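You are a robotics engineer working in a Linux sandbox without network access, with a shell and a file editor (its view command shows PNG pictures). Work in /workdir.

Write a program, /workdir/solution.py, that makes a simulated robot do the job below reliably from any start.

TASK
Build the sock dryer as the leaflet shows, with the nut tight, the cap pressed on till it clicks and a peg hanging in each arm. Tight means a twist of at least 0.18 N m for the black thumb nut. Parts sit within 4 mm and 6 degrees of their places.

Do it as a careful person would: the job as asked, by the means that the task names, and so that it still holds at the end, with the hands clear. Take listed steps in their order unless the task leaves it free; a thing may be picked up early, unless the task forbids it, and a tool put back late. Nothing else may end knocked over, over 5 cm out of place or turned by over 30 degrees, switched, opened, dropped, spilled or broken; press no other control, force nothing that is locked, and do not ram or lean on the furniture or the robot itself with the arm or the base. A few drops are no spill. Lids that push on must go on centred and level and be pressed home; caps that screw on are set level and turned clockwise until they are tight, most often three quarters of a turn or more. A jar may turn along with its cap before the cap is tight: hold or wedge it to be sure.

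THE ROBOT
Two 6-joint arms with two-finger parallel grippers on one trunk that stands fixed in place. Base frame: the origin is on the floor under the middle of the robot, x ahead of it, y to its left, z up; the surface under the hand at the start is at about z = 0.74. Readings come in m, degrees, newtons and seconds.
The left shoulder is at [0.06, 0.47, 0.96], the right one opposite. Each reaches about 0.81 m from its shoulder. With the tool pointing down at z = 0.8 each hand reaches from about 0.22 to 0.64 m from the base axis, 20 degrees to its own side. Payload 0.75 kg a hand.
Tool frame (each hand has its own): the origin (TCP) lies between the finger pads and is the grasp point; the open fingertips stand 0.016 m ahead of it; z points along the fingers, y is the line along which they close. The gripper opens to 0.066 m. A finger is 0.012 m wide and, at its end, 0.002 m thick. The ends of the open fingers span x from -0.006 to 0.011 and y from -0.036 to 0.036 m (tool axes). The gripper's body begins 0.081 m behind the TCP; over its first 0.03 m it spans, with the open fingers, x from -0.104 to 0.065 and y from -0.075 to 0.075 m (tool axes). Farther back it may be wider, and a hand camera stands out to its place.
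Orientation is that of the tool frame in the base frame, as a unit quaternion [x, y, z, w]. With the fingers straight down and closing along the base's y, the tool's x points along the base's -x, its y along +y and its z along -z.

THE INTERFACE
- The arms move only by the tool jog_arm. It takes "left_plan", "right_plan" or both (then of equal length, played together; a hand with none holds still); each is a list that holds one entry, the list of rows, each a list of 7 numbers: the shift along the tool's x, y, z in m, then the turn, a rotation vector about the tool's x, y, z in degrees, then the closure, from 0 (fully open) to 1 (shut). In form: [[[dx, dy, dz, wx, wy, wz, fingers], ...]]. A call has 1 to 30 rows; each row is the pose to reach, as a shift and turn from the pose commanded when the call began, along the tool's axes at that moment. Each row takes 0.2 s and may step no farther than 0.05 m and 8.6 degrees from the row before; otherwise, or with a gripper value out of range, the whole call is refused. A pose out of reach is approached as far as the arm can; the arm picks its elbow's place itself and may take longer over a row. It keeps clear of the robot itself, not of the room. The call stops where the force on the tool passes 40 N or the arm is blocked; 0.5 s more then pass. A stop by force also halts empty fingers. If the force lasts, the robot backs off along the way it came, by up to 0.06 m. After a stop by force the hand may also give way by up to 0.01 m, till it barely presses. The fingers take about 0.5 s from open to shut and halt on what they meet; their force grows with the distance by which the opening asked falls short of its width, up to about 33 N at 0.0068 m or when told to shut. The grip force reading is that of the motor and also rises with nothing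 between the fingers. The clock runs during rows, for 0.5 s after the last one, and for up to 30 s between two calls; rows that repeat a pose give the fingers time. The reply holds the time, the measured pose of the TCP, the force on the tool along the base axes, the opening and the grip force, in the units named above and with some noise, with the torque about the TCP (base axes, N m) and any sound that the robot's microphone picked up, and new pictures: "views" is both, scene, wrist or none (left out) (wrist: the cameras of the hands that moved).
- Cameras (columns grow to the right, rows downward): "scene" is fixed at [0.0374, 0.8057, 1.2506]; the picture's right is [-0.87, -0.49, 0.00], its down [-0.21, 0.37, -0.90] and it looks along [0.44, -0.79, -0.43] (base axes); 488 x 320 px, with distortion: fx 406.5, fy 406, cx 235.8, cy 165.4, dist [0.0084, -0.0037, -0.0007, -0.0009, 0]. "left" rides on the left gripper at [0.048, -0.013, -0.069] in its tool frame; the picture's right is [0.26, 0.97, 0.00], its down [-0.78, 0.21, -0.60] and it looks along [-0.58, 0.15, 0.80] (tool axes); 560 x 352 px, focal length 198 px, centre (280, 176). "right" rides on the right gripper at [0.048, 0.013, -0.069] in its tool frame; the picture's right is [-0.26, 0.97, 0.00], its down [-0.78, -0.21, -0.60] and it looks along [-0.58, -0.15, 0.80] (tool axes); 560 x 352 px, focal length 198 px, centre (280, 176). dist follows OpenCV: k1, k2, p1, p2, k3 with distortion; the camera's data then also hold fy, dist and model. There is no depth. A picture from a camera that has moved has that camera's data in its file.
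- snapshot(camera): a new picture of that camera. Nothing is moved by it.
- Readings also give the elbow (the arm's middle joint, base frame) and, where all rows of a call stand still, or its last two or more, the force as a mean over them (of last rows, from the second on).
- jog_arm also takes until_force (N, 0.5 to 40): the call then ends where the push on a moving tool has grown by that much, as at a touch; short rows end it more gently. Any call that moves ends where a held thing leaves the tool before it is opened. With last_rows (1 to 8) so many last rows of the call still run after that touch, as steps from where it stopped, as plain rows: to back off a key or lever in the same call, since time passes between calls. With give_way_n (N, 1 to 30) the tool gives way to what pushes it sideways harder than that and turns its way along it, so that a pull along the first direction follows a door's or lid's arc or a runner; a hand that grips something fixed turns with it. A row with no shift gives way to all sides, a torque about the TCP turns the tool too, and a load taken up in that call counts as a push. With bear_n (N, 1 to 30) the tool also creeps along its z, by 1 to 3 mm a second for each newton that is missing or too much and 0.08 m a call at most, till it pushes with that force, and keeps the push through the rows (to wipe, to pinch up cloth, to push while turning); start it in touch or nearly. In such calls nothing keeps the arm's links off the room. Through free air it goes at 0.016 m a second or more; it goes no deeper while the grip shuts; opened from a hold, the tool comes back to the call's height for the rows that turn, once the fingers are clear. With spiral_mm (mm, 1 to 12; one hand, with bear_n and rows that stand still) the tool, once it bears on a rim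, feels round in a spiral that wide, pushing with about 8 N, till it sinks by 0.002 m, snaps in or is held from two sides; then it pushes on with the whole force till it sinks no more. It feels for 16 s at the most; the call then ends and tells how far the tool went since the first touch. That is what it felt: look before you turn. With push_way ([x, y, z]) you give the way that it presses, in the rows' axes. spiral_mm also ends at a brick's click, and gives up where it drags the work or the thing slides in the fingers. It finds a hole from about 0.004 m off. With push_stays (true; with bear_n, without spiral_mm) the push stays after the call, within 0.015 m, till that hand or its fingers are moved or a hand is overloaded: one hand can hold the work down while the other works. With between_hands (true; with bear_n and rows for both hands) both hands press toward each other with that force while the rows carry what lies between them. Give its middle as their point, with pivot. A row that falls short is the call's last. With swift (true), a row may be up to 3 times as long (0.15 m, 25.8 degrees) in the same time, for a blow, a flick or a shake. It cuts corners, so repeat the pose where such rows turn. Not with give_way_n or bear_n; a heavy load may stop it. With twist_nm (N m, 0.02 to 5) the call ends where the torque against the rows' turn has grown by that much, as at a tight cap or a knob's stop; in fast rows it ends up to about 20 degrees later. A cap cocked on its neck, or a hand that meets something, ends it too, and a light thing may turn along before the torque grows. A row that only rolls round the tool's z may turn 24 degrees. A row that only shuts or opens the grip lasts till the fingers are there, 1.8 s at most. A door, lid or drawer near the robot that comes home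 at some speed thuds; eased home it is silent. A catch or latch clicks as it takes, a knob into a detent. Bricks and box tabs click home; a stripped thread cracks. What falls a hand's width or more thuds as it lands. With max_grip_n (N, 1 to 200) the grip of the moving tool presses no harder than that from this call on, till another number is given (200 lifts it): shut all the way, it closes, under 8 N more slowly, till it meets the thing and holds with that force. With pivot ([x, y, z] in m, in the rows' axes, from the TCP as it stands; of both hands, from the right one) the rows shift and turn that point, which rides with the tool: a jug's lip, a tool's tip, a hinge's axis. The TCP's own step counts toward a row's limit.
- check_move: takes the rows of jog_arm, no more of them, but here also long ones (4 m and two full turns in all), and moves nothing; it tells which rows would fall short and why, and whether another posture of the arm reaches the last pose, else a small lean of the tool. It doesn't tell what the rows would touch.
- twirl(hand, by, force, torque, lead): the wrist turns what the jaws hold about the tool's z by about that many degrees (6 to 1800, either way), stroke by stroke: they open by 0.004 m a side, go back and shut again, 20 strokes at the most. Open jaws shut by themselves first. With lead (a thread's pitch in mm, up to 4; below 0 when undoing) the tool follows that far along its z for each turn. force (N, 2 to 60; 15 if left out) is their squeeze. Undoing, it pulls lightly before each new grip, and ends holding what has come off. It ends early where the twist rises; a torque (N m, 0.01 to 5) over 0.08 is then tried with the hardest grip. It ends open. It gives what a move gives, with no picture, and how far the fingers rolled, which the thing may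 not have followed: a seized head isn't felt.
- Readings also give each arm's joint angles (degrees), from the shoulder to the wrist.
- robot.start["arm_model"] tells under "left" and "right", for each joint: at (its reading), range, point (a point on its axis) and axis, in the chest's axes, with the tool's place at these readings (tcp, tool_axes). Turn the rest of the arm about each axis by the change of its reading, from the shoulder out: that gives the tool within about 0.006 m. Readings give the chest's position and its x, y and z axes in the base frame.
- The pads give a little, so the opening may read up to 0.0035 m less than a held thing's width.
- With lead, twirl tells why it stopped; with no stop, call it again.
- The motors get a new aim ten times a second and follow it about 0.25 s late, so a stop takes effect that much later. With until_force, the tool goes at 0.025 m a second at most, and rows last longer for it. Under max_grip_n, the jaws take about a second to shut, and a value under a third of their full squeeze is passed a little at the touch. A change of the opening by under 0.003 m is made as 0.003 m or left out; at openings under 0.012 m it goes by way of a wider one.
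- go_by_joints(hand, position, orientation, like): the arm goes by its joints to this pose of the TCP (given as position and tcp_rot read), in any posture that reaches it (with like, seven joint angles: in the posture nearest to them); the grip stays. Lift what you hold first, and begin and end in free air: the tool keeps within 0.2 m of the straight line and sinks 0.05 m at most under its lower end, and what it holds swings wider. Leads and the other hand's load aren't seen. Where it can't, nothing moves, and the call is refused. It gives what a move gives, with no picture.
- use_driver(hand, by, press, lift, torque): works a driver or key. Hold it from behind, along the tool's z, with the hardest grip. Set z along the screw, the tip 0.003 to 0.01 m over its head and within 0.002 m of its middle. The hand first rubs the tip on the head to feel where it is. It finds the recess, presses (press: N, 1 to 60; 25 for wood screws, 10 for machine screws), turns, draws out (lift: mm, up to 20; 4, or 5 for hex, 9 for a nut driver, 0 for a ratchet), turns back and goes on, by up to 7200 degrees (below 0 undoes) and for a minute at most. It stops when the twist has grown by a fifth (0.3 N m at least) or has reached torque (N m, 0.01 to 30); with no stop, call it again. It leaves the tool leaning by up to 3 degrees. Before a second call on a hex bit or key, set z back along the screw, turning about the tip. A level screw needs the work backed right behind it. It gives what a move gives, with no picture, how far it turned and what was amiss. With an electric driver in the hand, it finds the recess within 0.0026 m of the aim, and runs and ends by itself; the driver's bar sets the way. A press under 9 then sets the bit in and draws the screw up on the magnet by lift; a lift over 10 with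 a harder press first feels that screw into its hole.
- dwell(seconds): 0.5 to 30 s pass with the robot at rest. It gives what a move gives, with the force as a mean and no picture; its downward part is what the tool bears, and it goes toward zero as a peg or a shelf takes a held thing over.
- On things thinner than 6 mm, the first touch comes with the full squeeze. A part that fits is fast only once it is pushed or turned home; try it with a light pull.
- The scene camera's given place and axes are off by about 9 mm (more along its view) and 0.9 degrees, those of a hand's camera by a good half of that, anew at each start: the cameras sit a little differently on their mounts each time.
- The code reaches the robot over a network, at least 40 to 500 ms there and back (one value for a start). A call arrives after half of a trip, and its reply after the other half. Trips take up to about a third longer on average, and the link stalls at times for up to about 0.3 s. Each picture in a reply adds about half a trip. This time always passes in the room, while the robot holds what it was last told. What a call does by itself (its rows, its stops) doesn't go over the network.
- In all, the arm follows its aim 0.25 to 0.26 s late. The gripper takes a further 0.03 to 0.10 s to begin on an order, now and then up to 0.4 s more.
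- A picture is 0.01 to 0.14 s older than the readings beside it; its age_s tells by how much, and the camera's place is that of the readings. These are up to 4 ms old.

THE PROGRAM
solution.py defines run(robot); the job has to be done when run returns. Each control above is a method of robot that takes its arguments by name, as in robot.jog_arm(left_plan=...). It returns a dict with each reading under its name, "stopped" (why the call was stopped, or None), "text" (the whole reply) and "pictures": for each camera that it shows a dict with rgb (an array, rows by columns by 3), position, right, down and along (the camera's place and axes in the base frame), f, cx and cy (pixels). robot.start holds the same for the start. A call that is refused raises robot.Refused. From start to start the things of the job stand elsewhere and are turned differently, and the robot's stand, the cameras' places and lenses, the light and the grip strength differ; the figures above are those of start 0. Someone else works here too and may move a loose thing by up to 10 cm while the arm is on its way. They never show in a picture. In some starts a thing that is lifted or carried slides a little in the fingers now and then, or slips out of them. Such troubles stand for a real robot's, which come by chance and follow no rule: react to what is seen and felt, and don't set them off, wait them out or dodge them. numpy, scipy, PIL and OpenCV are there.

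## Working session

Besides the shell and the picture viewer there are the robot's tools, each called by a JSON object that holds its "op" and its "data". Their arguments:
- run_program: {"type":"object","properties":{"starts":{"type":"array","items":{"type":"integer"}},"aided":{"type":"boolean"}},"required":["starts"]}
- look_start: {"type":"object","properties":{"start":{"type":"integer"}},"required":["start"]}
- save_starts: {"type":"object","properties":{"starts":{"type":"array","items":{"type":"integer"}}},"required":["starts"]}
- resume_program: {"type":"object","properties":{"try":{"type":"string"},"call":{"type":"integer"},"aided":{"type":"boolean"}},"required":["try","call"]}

Start 0 reads:
time_s: 0.0
left_position: [0.3643, 0.3003, 1.0673]
left_tcp_rot: [0.002, 1.0, 0.004, -0.005]
left_contact_force: [-0.7, 0.7, -0.4]
left_torque: [0.01, 0.01, -0.02]
left_width: 0.0659
left_grip_force: 0.0
left_joint angles: [29.2, -1.6, 0.0, 90.6, 0.0, 91.8, 28.9]
left_elbow: [0.105, 0.4451, 1.262]
right_position: [0.3387, -0.0961, 0.9713]
right_tcp_rot: [-0.003, 1.0, -0.006, -0.005]
right_contact_force: [-0.9, -0.4, -0.7]
right_torque: [-0.02, -0.04, -0.01]
right_width: 0.0659
right_grip_force: 0.2
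right_joint angles: [53.3, 23.1, 0.0, 74.9, 0.1, 83.0, 52.9]
right_elbow: [0.1631, -0.3321, 1.213]
chest position: [-0.0001, -0.0, 0.9599]
chest axes: [[1.0, 0.0, 0.0], [0.0, 1.0, 0.0], [0.0, 0.0, 1.0]]
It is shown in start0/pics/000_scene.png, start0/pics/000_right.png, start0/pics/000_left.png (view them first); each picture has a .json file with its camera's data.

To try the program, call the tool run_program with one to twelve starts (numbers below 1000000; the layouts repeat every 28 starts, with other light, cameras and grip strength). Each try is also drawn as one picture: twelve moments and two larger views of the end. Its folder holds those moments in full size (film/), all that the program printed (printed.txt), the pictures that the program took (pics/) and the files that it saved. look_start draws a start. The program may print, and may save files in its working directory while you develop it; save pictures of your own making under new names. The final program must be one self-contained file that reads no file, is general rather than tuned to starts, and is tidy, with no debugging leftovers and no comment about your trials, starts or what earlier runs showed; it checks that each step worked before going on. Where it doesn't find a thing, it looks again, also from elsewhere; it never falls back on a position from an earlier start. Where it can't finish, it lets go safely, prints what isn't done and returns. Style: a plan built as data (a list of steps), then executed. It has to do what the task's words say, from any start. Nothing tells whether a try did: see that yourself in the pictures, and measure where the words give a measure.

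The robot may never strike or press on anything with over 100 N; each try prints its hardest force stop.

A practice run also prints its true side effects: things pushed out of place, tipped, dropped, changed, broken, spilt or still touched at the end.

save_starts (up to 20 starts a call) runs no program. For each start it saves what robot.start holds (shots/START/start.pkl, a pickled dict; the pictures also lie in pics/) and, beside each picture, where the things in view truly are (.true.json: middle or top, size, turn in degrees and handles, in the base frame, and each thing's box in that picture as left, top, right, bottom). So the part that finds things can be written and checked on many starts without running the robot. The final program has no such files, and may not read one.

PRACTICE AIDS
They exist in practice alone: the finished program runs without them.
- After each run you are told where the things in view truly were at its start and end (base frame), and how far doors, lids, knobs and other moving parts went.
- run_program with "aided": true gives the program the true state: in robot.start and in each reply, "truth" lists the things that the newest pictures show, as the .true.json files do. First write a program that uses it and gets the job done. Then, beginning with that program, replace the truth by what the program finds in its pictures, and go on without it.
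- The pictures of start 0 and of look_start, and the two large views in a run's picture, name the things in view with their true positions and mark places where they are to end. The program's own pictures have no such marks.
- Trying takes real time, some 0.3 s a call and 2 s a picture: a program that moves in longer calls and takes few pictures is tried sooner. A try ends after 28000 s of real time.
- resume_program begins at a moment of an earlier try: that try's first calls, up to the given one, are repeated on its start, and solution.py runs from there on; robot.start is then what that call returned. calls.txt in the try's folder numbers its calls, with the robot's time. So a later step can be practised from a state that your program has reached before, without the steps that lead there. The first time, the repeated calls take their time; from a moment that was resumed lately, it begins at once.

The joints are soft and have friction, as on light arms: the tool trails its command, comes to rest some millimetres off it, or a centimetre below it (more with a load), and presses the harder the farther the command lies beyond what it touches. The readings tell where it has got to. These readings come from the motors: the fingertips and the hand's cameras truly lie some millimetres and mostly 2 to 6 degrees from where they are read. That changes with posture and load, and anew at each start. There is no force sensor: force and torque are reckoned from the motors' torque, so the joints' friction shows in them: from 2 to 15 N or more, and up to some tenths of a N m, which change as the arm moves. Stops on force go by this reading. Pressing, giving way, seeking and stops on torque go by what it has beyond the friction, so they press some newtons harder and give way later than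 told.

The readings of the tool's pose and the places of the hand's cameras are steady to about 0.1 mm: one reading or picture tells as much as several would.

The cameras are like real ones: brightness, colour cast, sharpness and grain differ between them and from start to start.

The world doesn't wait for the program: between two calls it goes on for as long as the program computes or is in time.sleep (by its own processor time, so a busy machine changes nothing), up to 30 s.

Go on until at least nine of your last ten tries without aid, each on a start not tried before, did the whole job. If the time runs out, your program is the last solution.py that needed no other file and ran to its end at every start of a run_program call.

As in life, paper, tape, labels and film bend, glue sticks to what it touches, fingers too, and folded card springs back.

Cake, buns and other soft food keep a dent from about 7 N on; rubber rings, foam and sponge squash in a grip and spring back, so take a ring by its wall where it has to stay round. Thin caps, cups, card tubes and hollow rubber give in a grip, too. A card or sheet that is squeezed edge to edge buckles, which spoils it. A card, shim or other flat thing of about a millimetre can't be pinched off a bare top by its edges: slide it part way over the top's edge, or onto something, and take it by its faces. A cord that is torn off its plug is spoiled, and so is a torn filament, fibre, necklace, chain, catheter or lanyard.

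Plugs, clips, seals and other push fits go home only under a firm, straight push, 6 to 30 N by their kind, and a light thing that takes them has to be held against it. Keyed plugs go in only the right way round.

```bash
cd /workdir; ls -laR . | head -50; cat start0/pics/*.json; nproc; free -g; python3 -c "import cv2, scipy, numpy; print(cv2.__version__, scipy.__version__, numpy.__version__)"
```

```text
.:
total 16
drwxr-xr-x  4 agent agent 4096 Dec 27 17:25 .
drwxr-xr-x 22 root  root  4096 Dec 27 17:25 ..
drwxr-xr-x  2 agent agent 4096 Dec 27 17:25 pics
drwxr-xr-x  3 agent agent 4096 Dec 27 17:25 start0

./pics:
total 8
drwxr-xr-x 2 agent agent 4096 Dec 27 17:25 .
drwxr-xr-x 4 agent agent 4096 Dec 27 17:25 ..

./start0:
total 12
drwxr-xr-x 3 agent agent 4096 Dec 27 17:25 .
drwxr-xr-x 4 agent agent 4096 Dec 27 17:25 ..
drwxr-xr-x 2 agent agent 4096 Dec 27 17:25 pics

./start0/pics:
total 840
drwxr-xr-x 2 agent agent   4096 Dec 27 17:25 .
drwxr-xr-x 3 agent agent   4096 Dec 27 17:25 ..
-rw-r--r-- 1 agent agent    196 Jan  1  1970 000_left.json
-rw-r--r-- 1 agent agent 307811 Jan  1  1970 000_left.png
-rw-r--r-- 1 agent agent    201 Jan  1  1970 000_right.json
-rw-r--r-- 1 agent agent 301833 Jan  1  1970 000_right.png
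-rw-r--r-- 1 agent agent    278 Jan  1  1970 000_scene.json
-rw-r--r-- 1 agent agent 221326 Jan  1  1970 000_scene.png
{"position": [0.3175, 0.2877, 1.1368], "right": [-0.2511, 0.9679, 0.0094], "down": [0.7837, 0.1977, 0.5888], "along": [0.568, 0.1552, -0.8082], "f": 197.7, "cx": 280.0, "cy": 176.0, "age_s": 0.03}{"position": [0.2918, -0.0835, 1.0396], "right": [0.2526, 0.9674, -0.0147], "down": [0.7828, -0.1955, 0.5907], "along": [0.5686, -0.1606, -0.8068], "f": 197.7, "cx": 280.0, "cy": 176.0, "age_s": 0.015}{"position": [0.0374, 0.8057, 1.2506], "right": [-0.8706, -0.492, 0.0], "down": [-0.2111, 0.3736, -0.9032], "along": [0.4444, -0.7864, -0.4292], "f": 406.5, "cx": 235.8, "cy": 165.4, "fy": 406.0, "dist": [0.0084, -0.0037, -0.0007, -0.0009, 0], "model": "radial", "age_s": 0.057}2
               total        used        free      shared  buff/cache   available
Mem:               3           0           3           0           0           3
Swap:              0           0           0
4.12.0 1.16.1 2.3.5
```

View /workdir/start0/pics/000_scene.png

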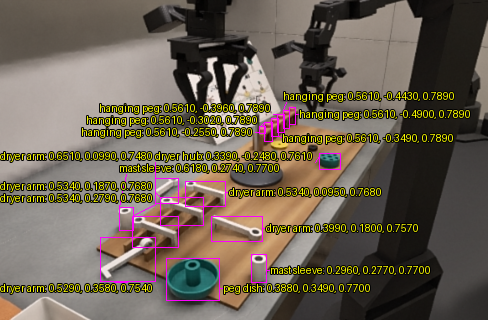

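View /workdir/start0/pics/000_right.png

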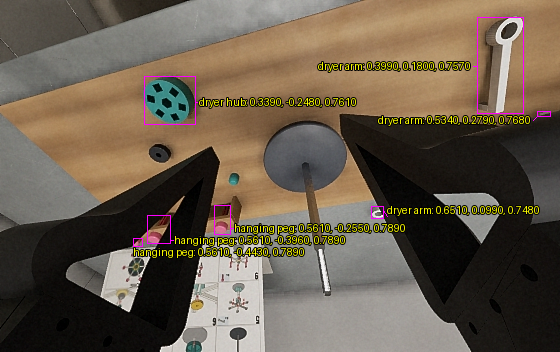

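View /workdir/start0/pics/000_left.png

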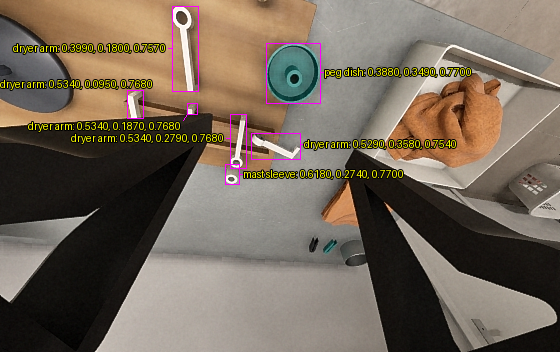

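{"op": "save_starts", "data": {"starts": [0,1,2,3,4,5,6,7,8,9,10,11,12,13,14,15,16,17,18,19]}}

```text
shots/0: start.pkl, pics/000_scene.true.json, pics/000_right.true.json, pics/000_left.true.json
shots/1: start.pkl, pics/000_scene.true.json, pics/000_right.true.json, pics/000_left.true.json
shots/2: start.pkl, pics/000_scene.true.json, pics/000_right.true.json, pics/000_left.true.json
shots/3: start.pkl, pics/000_scene.true.json, pics/000_right.true.json, pics/000_left.true.json
shots/4: start.pkl, pics/000_scene.true.json, pics/000_right.true.json, pics/000_left.true.json
shots/5: start.pkl, pics/000_scene.true.json, pics/000_right.true.json, pics/000_left.true.json
shots/6: start.pkl, pics/000_scene.true.json, pics/000_right.true.json, pics/000_left.true.json
shots/7: start.pkl, pics/000_scene.true.json, pics/000_right.true.json, pics/000_left.true.json
shots/8: start.pkl, pics/000_scene.true.json, pics/000_right.true.json, pics/000_left.true.json
shots/9: start.pkl, pics/000_scene.true.json, pics/000_right.true.json, pics/000_left.true.json
shots/10: start.pkl, pics/000_scene.true.json, pics/000_right.true.json, pics/000_left.true.json
shots/11: start.pkl, pics/000_scene.true.json, pics/000_right.true.json, pics/000_left.true.json
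shots/12: start.pkl, pics/000_scene.true.json, pics/000_right.true.json, pics/000_left.true.json
shots/13: start.pkl, pics/000_scene.true.json, pics/000_right.true.json, pics/000_left.true.json
shots/14: start.pkl, pics/000_scene.true.json, pics/000_right.true.json, pics/000_left.true.json
shots/15: start.pkl, pics/000_scene.true.json, pics/000_right.true.json, pics/000_left.true.json
shots/16: start.pkl, pics/000_scene.true.json, pics/000_right.true.json, pics/000_left.true.json
shots/17: start.pkl, pics/000_scene.true.json, pics/000_right.true.json, pics/000_left.true.json
shots/18: start.pkl, pics/000_scene.true.json, pics/000_right.true.json, pics/000_left.true.json
shots/19: start.pkl, pics/000_scene.true.json, pics/000_right.true.json, pics/000_left.true.json
```

{"op": "look_start", "data": {"start": 1}}

```text
time_s: 0.0
left_position: [0.3402, 0.2423, 1.0793]
left_tcp_rot: [0.001, 1.0, 0.004, -0.006]
left_contact_force: [-0.3, 0.1, -0.4]
left_torque: [0.03, -0.03, 0.02]
left_width: 0.0661
left_grip_force: 0.0
left_joint angles: [39.0, 1.0, 0.0, 85.2, 0.1, 94.7, 38.9]
left_elbow: [0.11, 0.4291, 1.2591]
right_position: [0.2762, -0.0829, 1.0793]
right_tcp_rot: [-0.002, 1.0, -0.007, -0.004]
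right_contact_force: [0.0, -0.3, 0.1]
right_torque: [0.03, -0.01, 0.02]
right_width: 0.0661
right_grip_force: 0.0
right_joint angles: [60.8, 18.4, 0.0, 61.4, 0.0, 101.1, 60.5]
right_elbow: [0.1342, -0.3379, 1.226]
chest position: [0.0001, 0.0001, 0.9599]
chest axes: [[1.0, 0.0, 0.0], [0.0, 1.0, 0.0], [0.0, 0.0, 1.0]]
pictures: runs/002_start1/pics/000_scene.png, runs/002_start1/pics/000_right.png, runs/002_start1/pics/000_left.png
```

```bash
cd /workdir; for c in scene right left; do echo $c; python3 -c "
import json
d=json.load(open('shots/0/pics/000_$c.true.json'))
for t in (d if isinstance(d,list) else [d]): print(t)
"; done; python3 -c "
import pickle
d=pickle.load(open('shots/0/start.pkl','rb'))
for k,v in d.items():
    if k!='pictures': print(k,v)
print({k:{a:(b if a!='rgb' else b.shape) for a,b in v.items()} for k,v in d['pictures'].items()})
"; ls shots/0/pics runs/*
```

```text
scene
{'time_s': 0.0, 'things': [{'name': 'peg dish', 'centre': [0.388, 0.349, 0.77], 'size': [0.09, 0.09, 0.042], 'yaw': -117.0, 'tilt': 0, 'foot_top_z': [0.749, 0.791], 'box': [166, 258, 219, 300]}, {'name': 'mast sleeve', 'centre': [0.296, 0.277, 0.77], 'size': [0.026, 0.026, 0.042], 'yaw': 25.0, 'tilt': 0, 'foot_top_z': [0.749, 0.791], 'box': [251, 254, 266, 282]}, {'name': 'mast sleeve', 'centre': [0.618, 0.274, 0.77], 'size': [0.026, 0.026, 0.042], 'yaw': -71.0, 'tilt': 0, 'foot_top_z': [0.749, 0.791], 'box': [119, 207, 133, 230]}, {'name': 'dryer hub', 'centre': [0.339, -0.248, 0.761], 'size': [0.058, 0.058, 0.024], 'yaw': 121.0, 'tilt': 0, 'foot_top_z': [0.749, 0.773], 'box': [319, 153, 340, 169]}, {'name': 'dryer arm', 'centre': [0.529, 0.358, 0.754], 'size': [0.11, 0.026, 0.032], 'yaw': -111.0, 'tilt': 88, 'foot_top_z': [0.732, 0.777], 'box': [100, 237, 155, 281]}, {'name':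 'hanging peg', 'centre': [0.561, -0.255, 0.789], 'size': [0.023, 0.023, 0.06], 'yaw': -90.0, 'tilt': 0, 'foot_top_z': [0.759, 0.819], 'box': [259, 126, 265, 133]}, {'name': 'dryer arm', 'centre': [0.534, 0.279, 0.768], 'size': [0.11, 0.026, 0.032], 'yaw': 0.0, 'tilt': 0, 'foot_top_z': [0.752, 0.784], 'box': [132, 216, 178, 247]}, {'name': 'hanging peg', 'centre': [0.561, -0.302, 0.789], 'size': [0.023, 0.023, 0.06], 'yaw': -90.0, 'tilt': 0, 'foot_top_z': [0.759, 0.819], 'box': [264, 122, 272, 141]}, {'name': 'dryer arm', 'centre': [0.399, 0.18, 0.757], 'size': [0.11, 0.026, 0.032], 'yaw': -171.0, 'tilt': 10, 'foot_top_z': [0.731, 0.782], 'box': [211, 216, 262, 241]}, {'name': 'hanging peg', 'centre': [0.561, -0.349, 0.789], 'size': [0.023, 0.023, 0.06], 'yaw': -90.0, 'tilt': 0, 'foot_top_z': [0.759, 0.819], 'box': [271, 118, 278, 136]}, {'name': 'dryer arm', 'centre': [0.534, 0.187, 0.768], 'size': [0.11, 0.026, 0.032], 'yaw': 0.0, 'tilt': 0, 'foot_top_z': [0.752, 0.784], 'box': [160, 197, 203, 225]}, {'name': 'hanging peg', 'centre': [0.561, -0.396, 0.789], 'size': [0.023, 0.023, 0.06], 'yaw': -90.0, 'tilt': 0, 'foot_top_z': [0.759, 0.819], 'box': [277, 114, 284, 132]}, {'name': 'dryer arm', 'centre': [0.651, 0.099, 0.748], 'size': [0.11, 0.026, 0.032], 'yaw': -77.0, 'tilt': 10, 'foot_top_z': [0.722, 0.773], 'box': [155, 178, 178, 203]}, {'name': 'hanging peg', 'centre': [0.561, -0.443, 0.789], 'size': [0.023, 0.023, 0.06], 'yaw': -90.0, 'tilt': 0, 'foot_top_z': [0.759, 0.819], 'box': [283, 110, 289, 128]}, {'name': 'dryer arm', 'centre': [0.534, 0.095, 0.768], 'size': [0.11, 0.026, 0.032], 'yaw': 0.0, 'tilt': 0, 'foot_top_z': [0.752, 0.784], 'box': [185, 181, 225, 206]}, {'name': 'hanging peg', 'centre': [0.561, -0.49, 0.789], 'size': [0.023, 0.023, 0.06], 'yaw': -90.0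, 'tilt': 0, 'foot_top_z': [0.759, 0.819], 'box': [289, 107, 295, 124]}]}
right
{'time_s': 0.0, 'things': [{'name': 'peg dish', 'centre': [0.388, 0.349, 0.77], 'size': [0.09, 0.09, 0.042], 'yaw': -117.0, 'tilt': 0, 'foot_top_z': [0.749, 0.791]}, {'name': 'mast sleeve', 'centre': [0.296, 0.277, 0.77], 'size': [0.026, 0.026, 0.042], 'yaw': 25.0, 'tilt': 0, 'foot_top_z': [0.749, 0.791]}, {'name': 'mast sleeve', 'centre': [0.618, 0.274, 0.77], 'size': [0.026, 0.026, 0.042], 'yaw': -71.0, 'tilt': 0, 'foot_top_z': [0.749, 0.791]}, {'name': 'dryer hub', 'centre': [0.339, -0.248, 0.761], 'size': [0.058, 0.058, 0.024], 'yaw': 121.0, 'tilt': 0, 'foot_top_z': [0.749, 0.773], 'box': [144, 76, 195, 124]}, {'name': 'dryer arm', 'centre': [0.529, 0.358, 0.754], 'size': [0.11, 0.026, 0.032], 'yaw': -111.0, 'tilt': 88, 'foot_top_z': [0.732, 0.777]}, {'name': 'hanging peg', 'centre': [0.561, -0.255, 0.789], 'size': [0.023, 0.023, 0.06], 'yaw': -90.0, 'tilt': 0, 'foot_top_z': [0.759, 0.819], 'box': [214, 205, 230, 234]}, {'name': 'dryer arm', 'centre': [0.534, 0.279, 0.768], 'size': [0.11, 0.026, 0.032], 'yaw': 0.0, 'tilt': 0, 'foot_top_z': [0.752, 0.784], 'box': [537, 111, 550, 116]}, {'name': 'hanging peg', 'centre': [0.561, -0.302, 0.789], 'size': [0.023, 0.023, 0.06], 'yaw': -90.0, 'tilt': 0, 'foot_top_z': [0.759, 0.819]}, {'name': 'dryer arm', 'centre': [0.399, 0.18, 0.757], 'size': [0.11, 0.026, 0.032], 'yaw': -171.0, 'tilt': 10, 'foot_top_z': [0.731, 0.782], 'box': [477, 17, 523, 113]}, {'name': 'hanging peg', 'centre': [0.561, -0.349, 0.789], 'size': [0.023, 0.023, 0.06], 'yaw': -90.0, 'tilt': 0, 'foot_top_z': [0.759, 0.819]}, {'name': 'dryer arm', 'centre': [0.534, 0.187, 0.768], 'size': [0.11, 0.026, 0.032], 'yaw': 0.0, 'tilt': 0, 'foot_top_z': [0.752, 0.784]}, {'name': 'hanging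 peg', 'centre': [0.561, -0.396, 0.789], 'size': [0.023, 0.023, 0.06], 'yaw': -90.0, 'tilt': 0, 'foot_top_z': [0.759, 0.819], 'box': [147, 215, 170, 243]}, {'name': 'dryer arm', 'centre': [0.651, 0.099, 0.748], 'size': [0.11, 0.026, 0.032], 'yaw': -77.0, 'tilt': 10, 'foot_top_z': [0.722, 0.773], 'box': [371, 206, 383, 218]}, {'name': 'hanging peg', 'centre': [0.561, -0.443, 0.789], 'size': [0.023, 0.023, 0.06], 'yaw': -90.0, 'tilt': 0, 'foot_top_z': [0.759, 0.819], 'box': [133, 238, 142, 246]}, {'name': 'dryer arm', 'centre': [0.534, 0.095, 0.768], 'size': [0.11, 0.026, 0.032], 'yaw': 0.0, 'tilt': 0, 'foot_top_z': [0.752, 0.784]}, {'name': 'hanging peg', 'centre': [0.561, -0.49, 0.789], 'size': [0.023, 0.023, 0.06], 'yaw': -90.0, 'tilt': 0, 'foot_top_z': [0.759, 0.819]}]}
left
{'time_s': 0.0, 'things': [{'name': 'peg dish', 'centre': [0.388, 0.349, 0.77], 'size': [0.09, 0.09, 0.042], 'yaw': -117.0, 'tilt': 0, 'foot_top_z': [0.749, 0.791], 'box': [266, 43, 320, 103]}, {'name': 'mast sleeve', 'centre': [0.296, 0.277, 0.77], 'size': [0.026, 0.026, 0.042], 'yaw': 25.0, 'tilt': 0, 'foot_top_z': [0.749, 0.791]}, {'name': 'mast sleeve', 'centre': [0.618, 0.274, 0.77], 'size': [0.026, 0.026, 0.042], 'yaw': -71.0, 'tilt': 0, 'foot_top_z': [0.749, 0.791], 'box': [225, 164, 239, 184]}, {'name': 'dryer hub', 'centre': [0.339, -0.248, 0.761], 'size': [0.058, 0.058, 0.024], 'yaw': 121.0, 'tilt': 0, 'foot_top_z': [0.749, 0.773]}, {'name': 'dryer arm', 'centre': [0.529, 0.358, 0.754], 'size': [0.11, 0.026, 0.032], 'yaw': -111.0, 'tilt': 88, 'foot_top_z': [0.732, 0.777], 'box': [251, 133, 300, 159]}, {'name': 'hanging peg', 'centre': [0.561, -0.255, 0.789], 'size': [0.023, 0.023, 0.06], 'yaw': -90.0, 'tilt': 0, 'foot_top_z': [0.759, 0.819]}, {'name': 'dryer arm', 'centre': [0.534, 0.279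, 0.768], 'size': [0.11, 0.026, 0.032], 'yaw': 0.0, 'tilt': 0, 'foot_top_z': [0.752, 0.784], 'box': [230, 114, 246, 168]}, {'name': 'hanging peg', 'centre': [0.561, -0.302, 0.789], 'size': [0.023, 0.023, 0.06], 'yaw': -90.0, 'tilt': 0, 'foot_top_z': [0.759, 0.819]}, {'name': 'dryer arm', 'centre': [0.399, 0.18, 0.757], 'size': [0.11, 0.026, 0.032], 'yaw': -171.0, 'tilt': 10, 'foot_top_z': [0.731, 0.782], 'box': [172, 6, 198, 91]}, {'name': 'hanging peg', 'centre': [0.561, -0.349, 0.789], 'size': [0.023, 0.023, 0.06], 'yaw': -90.0, 'tilt': 0, 'foot_top_z': [0.759, 0.819]}, {'name': 'dryer arm', 'centre': [0.534, 0.187, 0.768], 'size': [0.11, 0.026, 0.032], 'yaw': 0.0, 'tilt': 0, 'foot_top_z': [0.752, 0.784], 'box': [187, 103, 197, 114]}, {'name': 'hanging peg', 'centre': [0.561, -0.396, 0.789], 'size': [0.023, 0.023, 0.06], 'yaw': -90.0, 'tilt': 0, 'foot_top_z': [0.759, 0.819]}, {'name': 'dryer arm', 'centre': [0.651, 0.099, 0.748], 'size': [0.11, 0.026, 0.032], 'yaw': -77.0, 'tilt': 10, 'foot_top_z': [0.722, 0.773]}, {'name': 'hanging peg', 'centre': [0.561, -0.443, 0.789], 'size': [0.023, 0.023, 0.06], 'yaw': -90.0, 'tilt': 0, 'foot_top_z': [0.759, 0.819]}, {'name': 'dryer arm', 'centre': [0.534, 0.095, 0.768], 'size': [0.11, 0.026, 0.032], 'yaw': 0.0, 'tilt': 0, 'foot_top_z': [0.752, 0.784], 'box': [127, 90, 143, 118]}, {'name': 'hanging peg', 'centre': [0.561, -0.49, 0.789], 'size': [0.023, 0.023, 0.06], 'yaw': -90.0, 'tilt': 0, 'foot_top_z': [0.759, 0.819]}]}
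stopped None
text time_s: 0.0
left_position: [0.3643, 0.3003, 1.0673]
left_tcp_rot: [0.002, 1.0, 0.004, -0.005]
left_contact_force: [-0.7, 0.7, -0.4]
left_torque: [0.01, 0.01, -0.02]
left_width: 0.0659
left_grip_force: 0.0
left_joint angles: [29.2, -1.6, 0.0, 90.6, 0.0, 91.8, 28.9]
left_elbow: [0.105, 0.4451, 1.262]
right_position: [0.3387, -0.0961, 0.9713]
right_tcp_rot: [-0.003, 1.0, -0.006, -0.005]
right_contact_force: [-0.9, -0.4, -0.7]
right_torque: [-0.02, -0.04, -0.01]
right_width: 0.0659
right_grip_force: 0.2
right_joint angles: [53.3, 23.1, 0.0, 74.9, 0.1, 83.0, 52.9]
right_elbow: [0.1631, -0.3321, 1.213]
chest position: [-0.0001, -0.0, 0.9599]
chest axes: [[1.0, 0.0, 0.0], [0.0, 1.0, 0.0], [0.0, 0.0, 1.0]]
time_s 0.0
left_position [0.3643, 0.3003, 1.0673]
left_tcp_rot [0.002, 1.0, 0.004, -0.005]
left_contact_force [-0.7, 0.7, -0.4]
left_torque [0.01, 0.01, -0.02]
left_width 0.0659
left_grip_force 0.0
left_joint angles [29.2, -1.6, 0.0, 90.6, 0.0, 91.8, 28.9]
left_elbow [0.105, 0.4451, 1.262]
right_position [0.3387, -0.0961, 0.9713]
right_tcp_rot [-0.003, 1.0, -0.006, -0.005]
right_contact_force [-0.9, -0.4, -0.7]
right_torque [-0.02, -0.04, -0.01]
right_width 0.0659
right_grip_force 0.2
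right_joint angles [53.3, 23.1, 0.0, 74.9, 0.1, 83.0, 52.9]
right_elbow [0.1631, -0.3321, 1.213]
chest position [-0.0001, -0.0, 0.9599]
chest axes [[1.0, 0.0, 0.0], [0.0, 1.0, 0.0], [0.0, 0.0, 1.0]]
arm_model {'left': {'at': [29.15, -1.61, 0.0, 90.58, -0.01, 91.83, 28.95], 'range': [[-175.0, 175.0], [-104.0, 70.0], [0.0, 0.0], [2.0, 178.0], [-175.0, 175.0], [-105.0, 126.0], [-175.0, 175.0]], 'point': [[0.06, 0.47, -0.048], [0.06, 0.47, 0.0], [0.06, 0.47, 0.0], [0.1046, 0.4451, 0.3016], [0.2793, 0.3477, 0.3052], [0.3666, 0.299, 0.307], [0.3653, 0.2997, 0.2022]], 'axis': [[0.0, 0.0, -1.0], [0.4871, 0.8733, 0.0], [0.0, 0.0, 0.0], [0.4871, 0.8733, 0.0], [-0.8732, 0.487, -0.018], [0.4871, 0.8733, 0.0002], [0.012, -0.007, 0.9999]], 'slides': [False, False, False, False, False, False, False], 'tcp': [0.3642, 0.3004, 0.1072], 'tool_axes': [[-0.9999, 0.0027, 0.0112], [0.0028, 1.0, 0.0069], [-0.0112, 0.007, -0.9999]]}, 'right': {'at': [53.29, 23.11, 0.0, 74.86, 0.11, 82.96, 52.93], 'range': [[-175.0, 175.0], [-104.0, 70.0], [0.0, 0.0], [2.0, 178.0], [-175.0, 175.0], [-105.0, 126.0], [-175.0, 175.0]], 'point': [[0.06, -0.47, -0.0481], [0.06, -0.47, 0.0], [0.06, -0.47, 0.0], [0.1631, -0.3317, 0.2526], [0.2815, -0.1729, 0.2248], [0.3407, -0.0935, 0.211], [0.3396, -0.0948, 0.1063]], 'axis': [[0.0, 0.0, 1.0], [-0.8017, 0.5978, 0.0], [0.0, 0.0, 0.0], [-0.8017, 0.5978, 0.0], [0.592, 0.7939, -0.1386], [-0.8015, 0.598, 0.0018], [-0.0111, -0.0119, -0.9999]], 'slides': [False, False, False, False, False, False, False], 'tcp': [0.3386, -0.0959, 0.0113], 'tool_axes': [[-0.9999, -0.0052, 0.0104], [-0.0054, 0.9999, -0.0118], [-0.0103, -0.0119, -0.9999]]}}
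{'scene': {'position': array([0.0374, 0.8057, 1.2506]), 'right': array([-0.8706, -0.492 ,  0.    ]), 'down': array([-0.2111,  0.3736, -0.9032]), 'along': array([ 0.4444, -0.7864, -0.4292]), 'f': 406.5, 'cx': 235.8, 'cy': 165.4, 'fy': 406.0, 'dist': array([ 0.0084, -0.0037, -0.0007, -0.0009,  0.    ]), 'model': 'radial', 'age_s': 0.057, 'rgb': (320, 488, 3)}, 'right': {'position': array([ 0.2918, -0.0835,  1.0396]), 'right': array([ 0.2526,  0.9674, -0.0147]), 'down': array([ 0.7828, -0.1955,  0.5907]), 'along': array([ 0.5686, -0.1606, -0.8068]), 'f': 197.7, 'cx': 280.0, 'cy': 176.0, 'age_s': 0.015, 'rgb': (352, 560, 3)}, 'left': {'position': array([0.3175, 0.2877, 1.1368]), 'right': array([-0.2511,  0.9679,  0.0094]), 'down': array([0.7837, 0.1977, 0.5888]), 'along': array([ 0.568 ,  0.1552, -0.8082]), 'f': 197.7, 'cx': 280.0, 'cy': 176.0, 'age_s': 0.03, 'rgb': (352, 560, 3)}}
runs/002_start1:
pics

shots/0/pics:
000_left.json
000_left.png
000_left.true.json
000_right.json
000_right.png
000_right.true.json
000_scene.json
000_scene.png
000_scene.true.json
```

View /workdir/runs/002_start1/pics/000_scene.png

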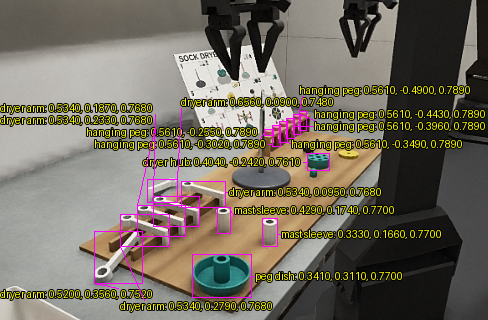

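View /workdir/runs/002_start1/pics/000_right.png

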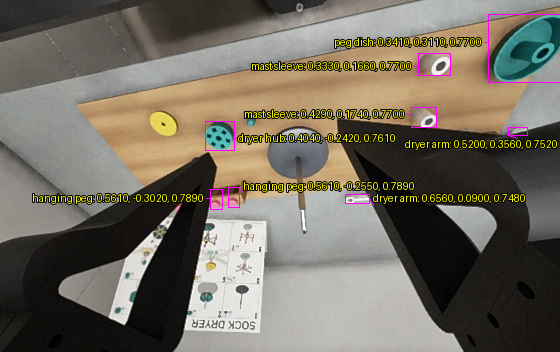

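```bash
cd /workdir; mkdir -p v; cat > mont.py <<'E'
import sys, cv2, numpy as np
def mont(files,out,cols=3,scale=1.0,crop=None,label=True):
    ims=[]
    for f in files:
        im=cv2.imread(f)
        if crop: im=im[crop[1]:crop[3],crop[0]:crop[2]]
        im=cv2.resize(im,None,fx=scale,fy=scale,interpolation=cv2.INTER_CUBIC)
        if label: cv2.putText(im,'/'.join(f.split('/')[-3:]).replace('pics/',''),(3,14),0,0.45,(0,255,255),1)
        ims.append(im)
    h=max(i.shape[0] for i in ims); w=max(i.shape[1] for i in ims)
    rows=(len(ims)+cols-1)//cols
    M=np.zeros((rows*h,cols*w,3),np.uint8)
    for k,i in enumerate(ims):
        M[k//cols*h:k//cols*h+i.shape[0],k%cols*w:k%cols*w+i.shape[1]]=i
    cv2.imwrite(out,M)
if __name__=='__main__':
    out=sys.argv[1]; cols=int(sys.argv[2]); sc=float(sys.argv[3])
    fs=sys.argv[4:]
    crop=None
    if ',' in fs[0]: crop=[int(x) for x in fs[0].split(',')]; fs=fs[1:]
    mont(fs,out,cols,sc,crop)
E
python3 mont.py v/a.png 1 3 shots/0/pics/000_scene.png
python3 mont.py v/b.png 3 1.2 $(for i in 1 2 3 4 5 6 7 8 9; do echo shots/$i/pics/000_scene.png; done)
```

```text
(no output)
```

View /workdir/v/a.png

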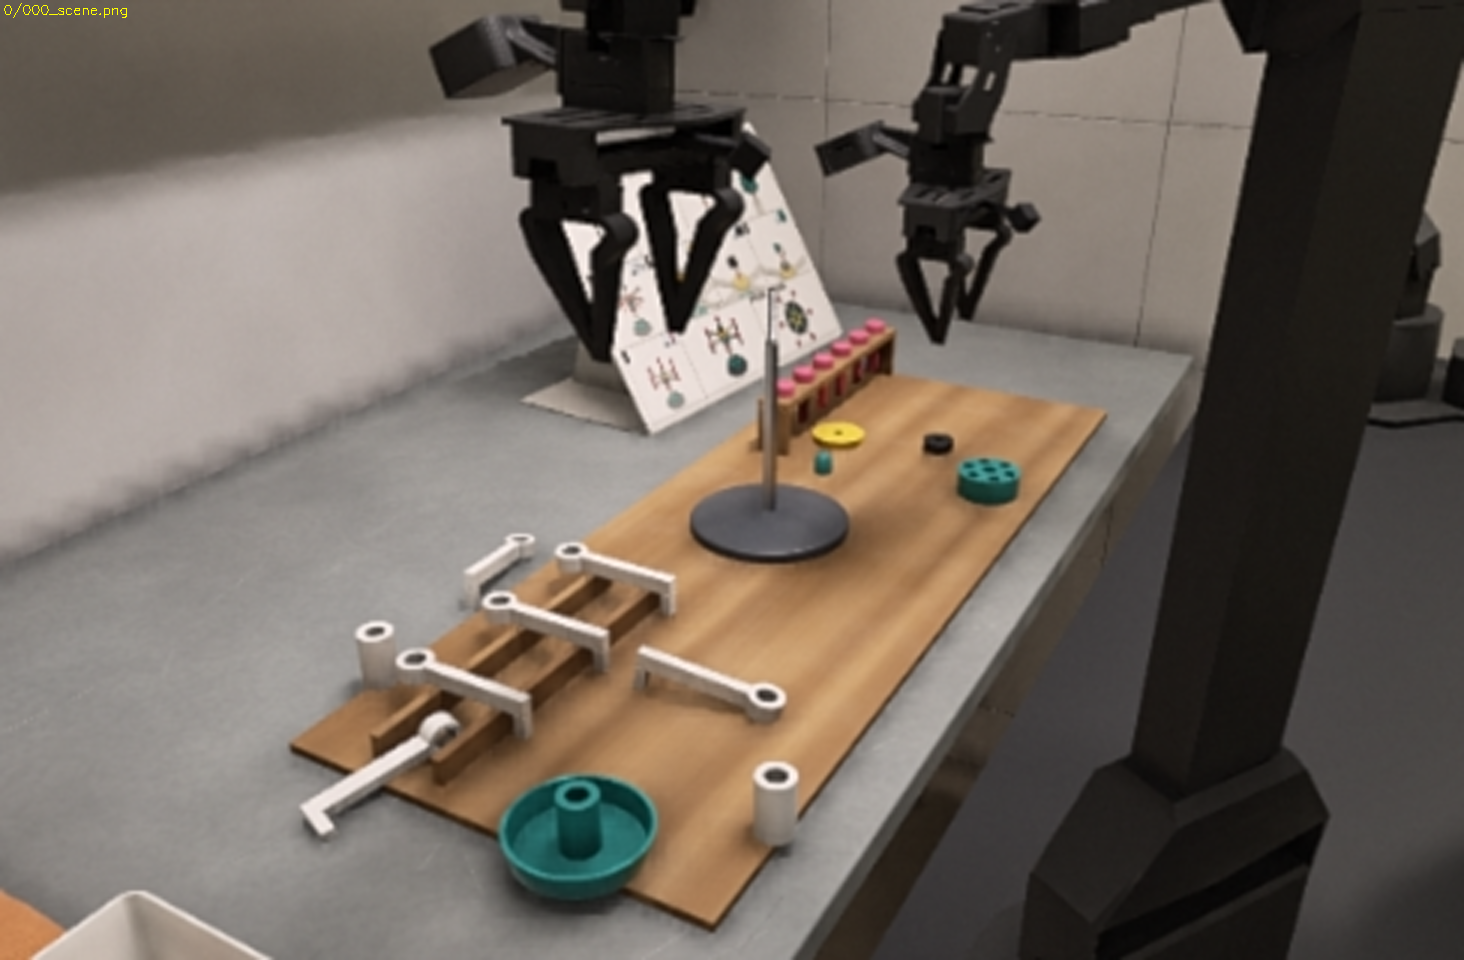

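View /workdir/v/b.png

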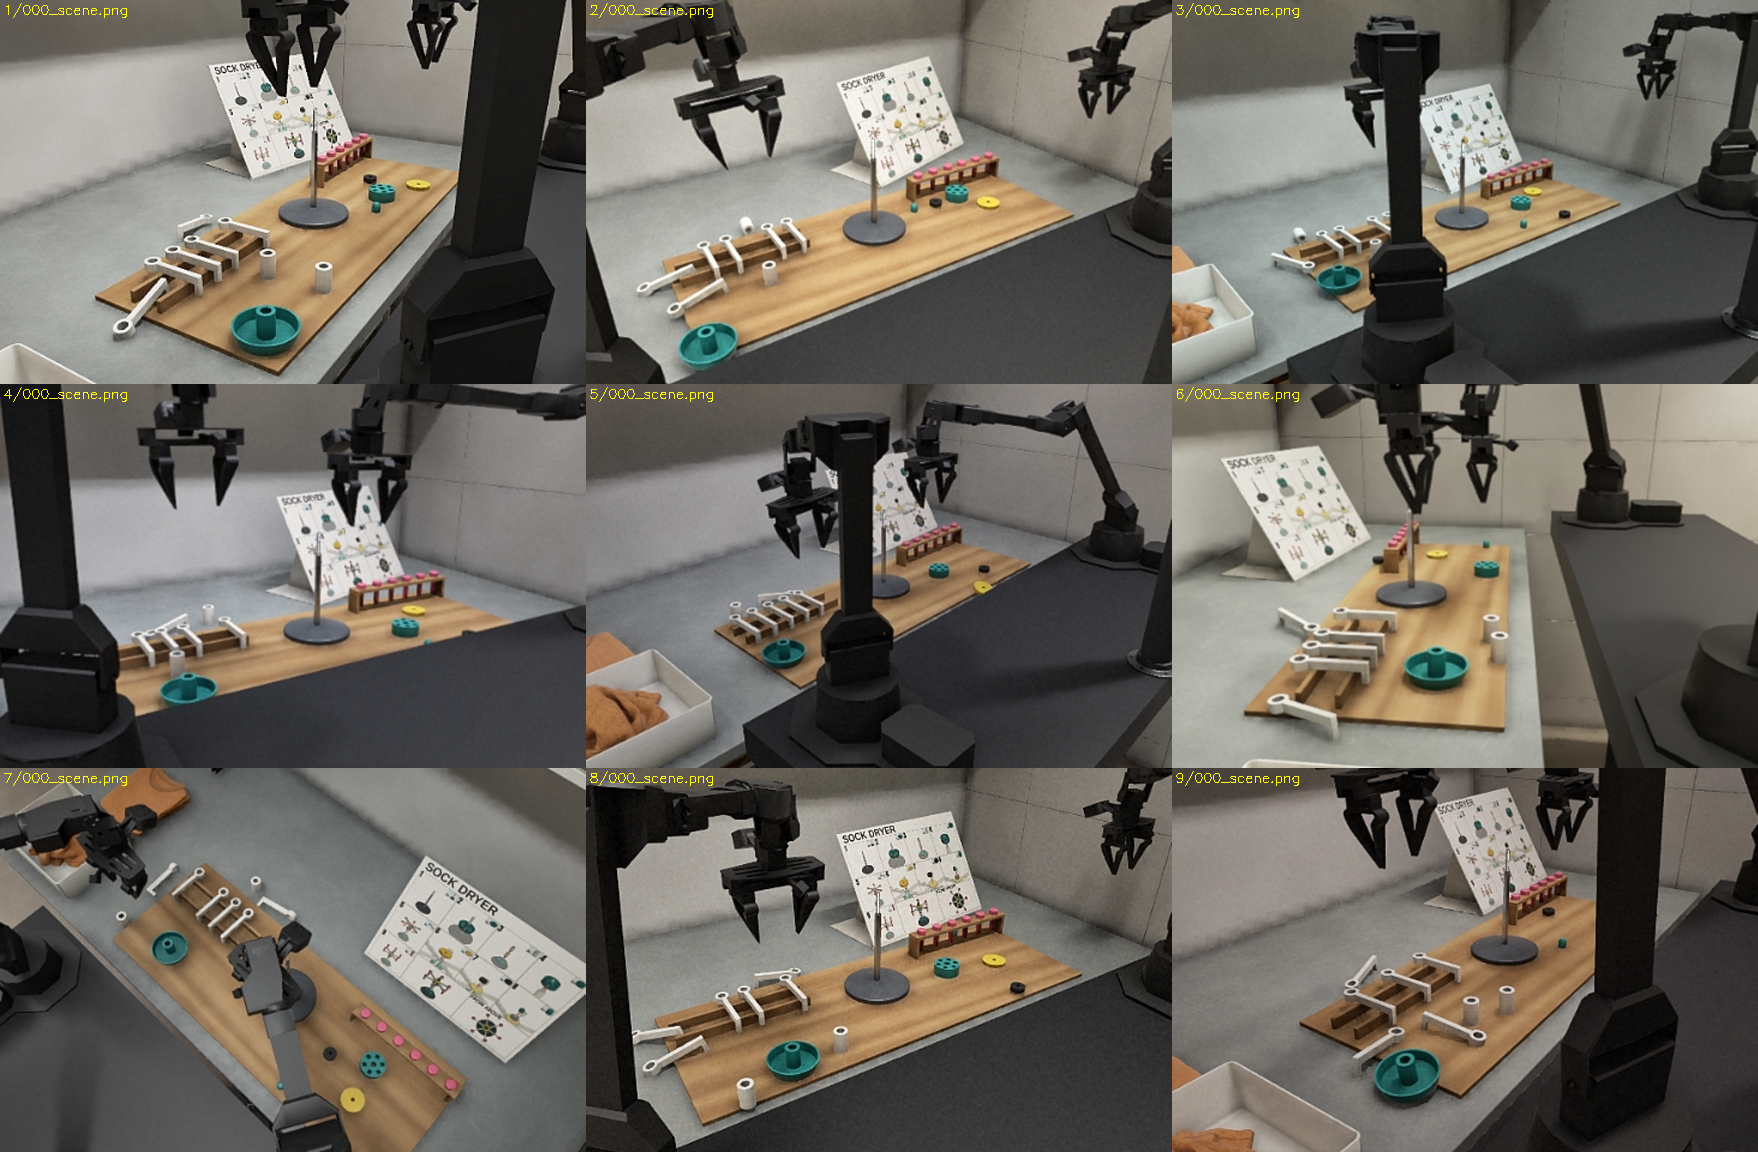

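{"op": "save_starts", "data": {"starts": [20,21,22,23,24,25,26,27,28,29]}}

```text
shots/20: start.pkl, pics/000_scene.true.json, pics/000_right.true.json, pics/000_left.true.json
shots/21: start.pkl, pics/000_scene.true.json, pics/000_right.true.json, pics/000_left.true.json
shots/22: start.pkl, pics/000_scene.true.json, pics/000_right.true.json, pics/000_left.true.json
shots/23: start.pkl, pics/000_scene.true.json, pics/000_right.true.json, pics/000_left.true.json
shots/24: start.pkl, pics/000_scene.true.json, pics/000_right.true.json, pics/000_left.true.json
shots/25: start.pkl, pics/000_scene.true.json, pics/000_right.true.json, pics/000_left.true.json
shots/26: start.pkl, pics/000_scene.true.json, pics/000_right.true.json, pics/000_left.true.json
shots/27: start.pkl, pics/000_scene.true.json, pics/000_right.true.json, pics/000_left.true.json
shots/28: start.pkl, pics/000_scene.true.json, pics/000_right.true.json, pics/000_left.true.json
shots/29: start.pkl, pics/000_scene.true.json, pics/000_right.true.json, pics/000_left.true.json
```

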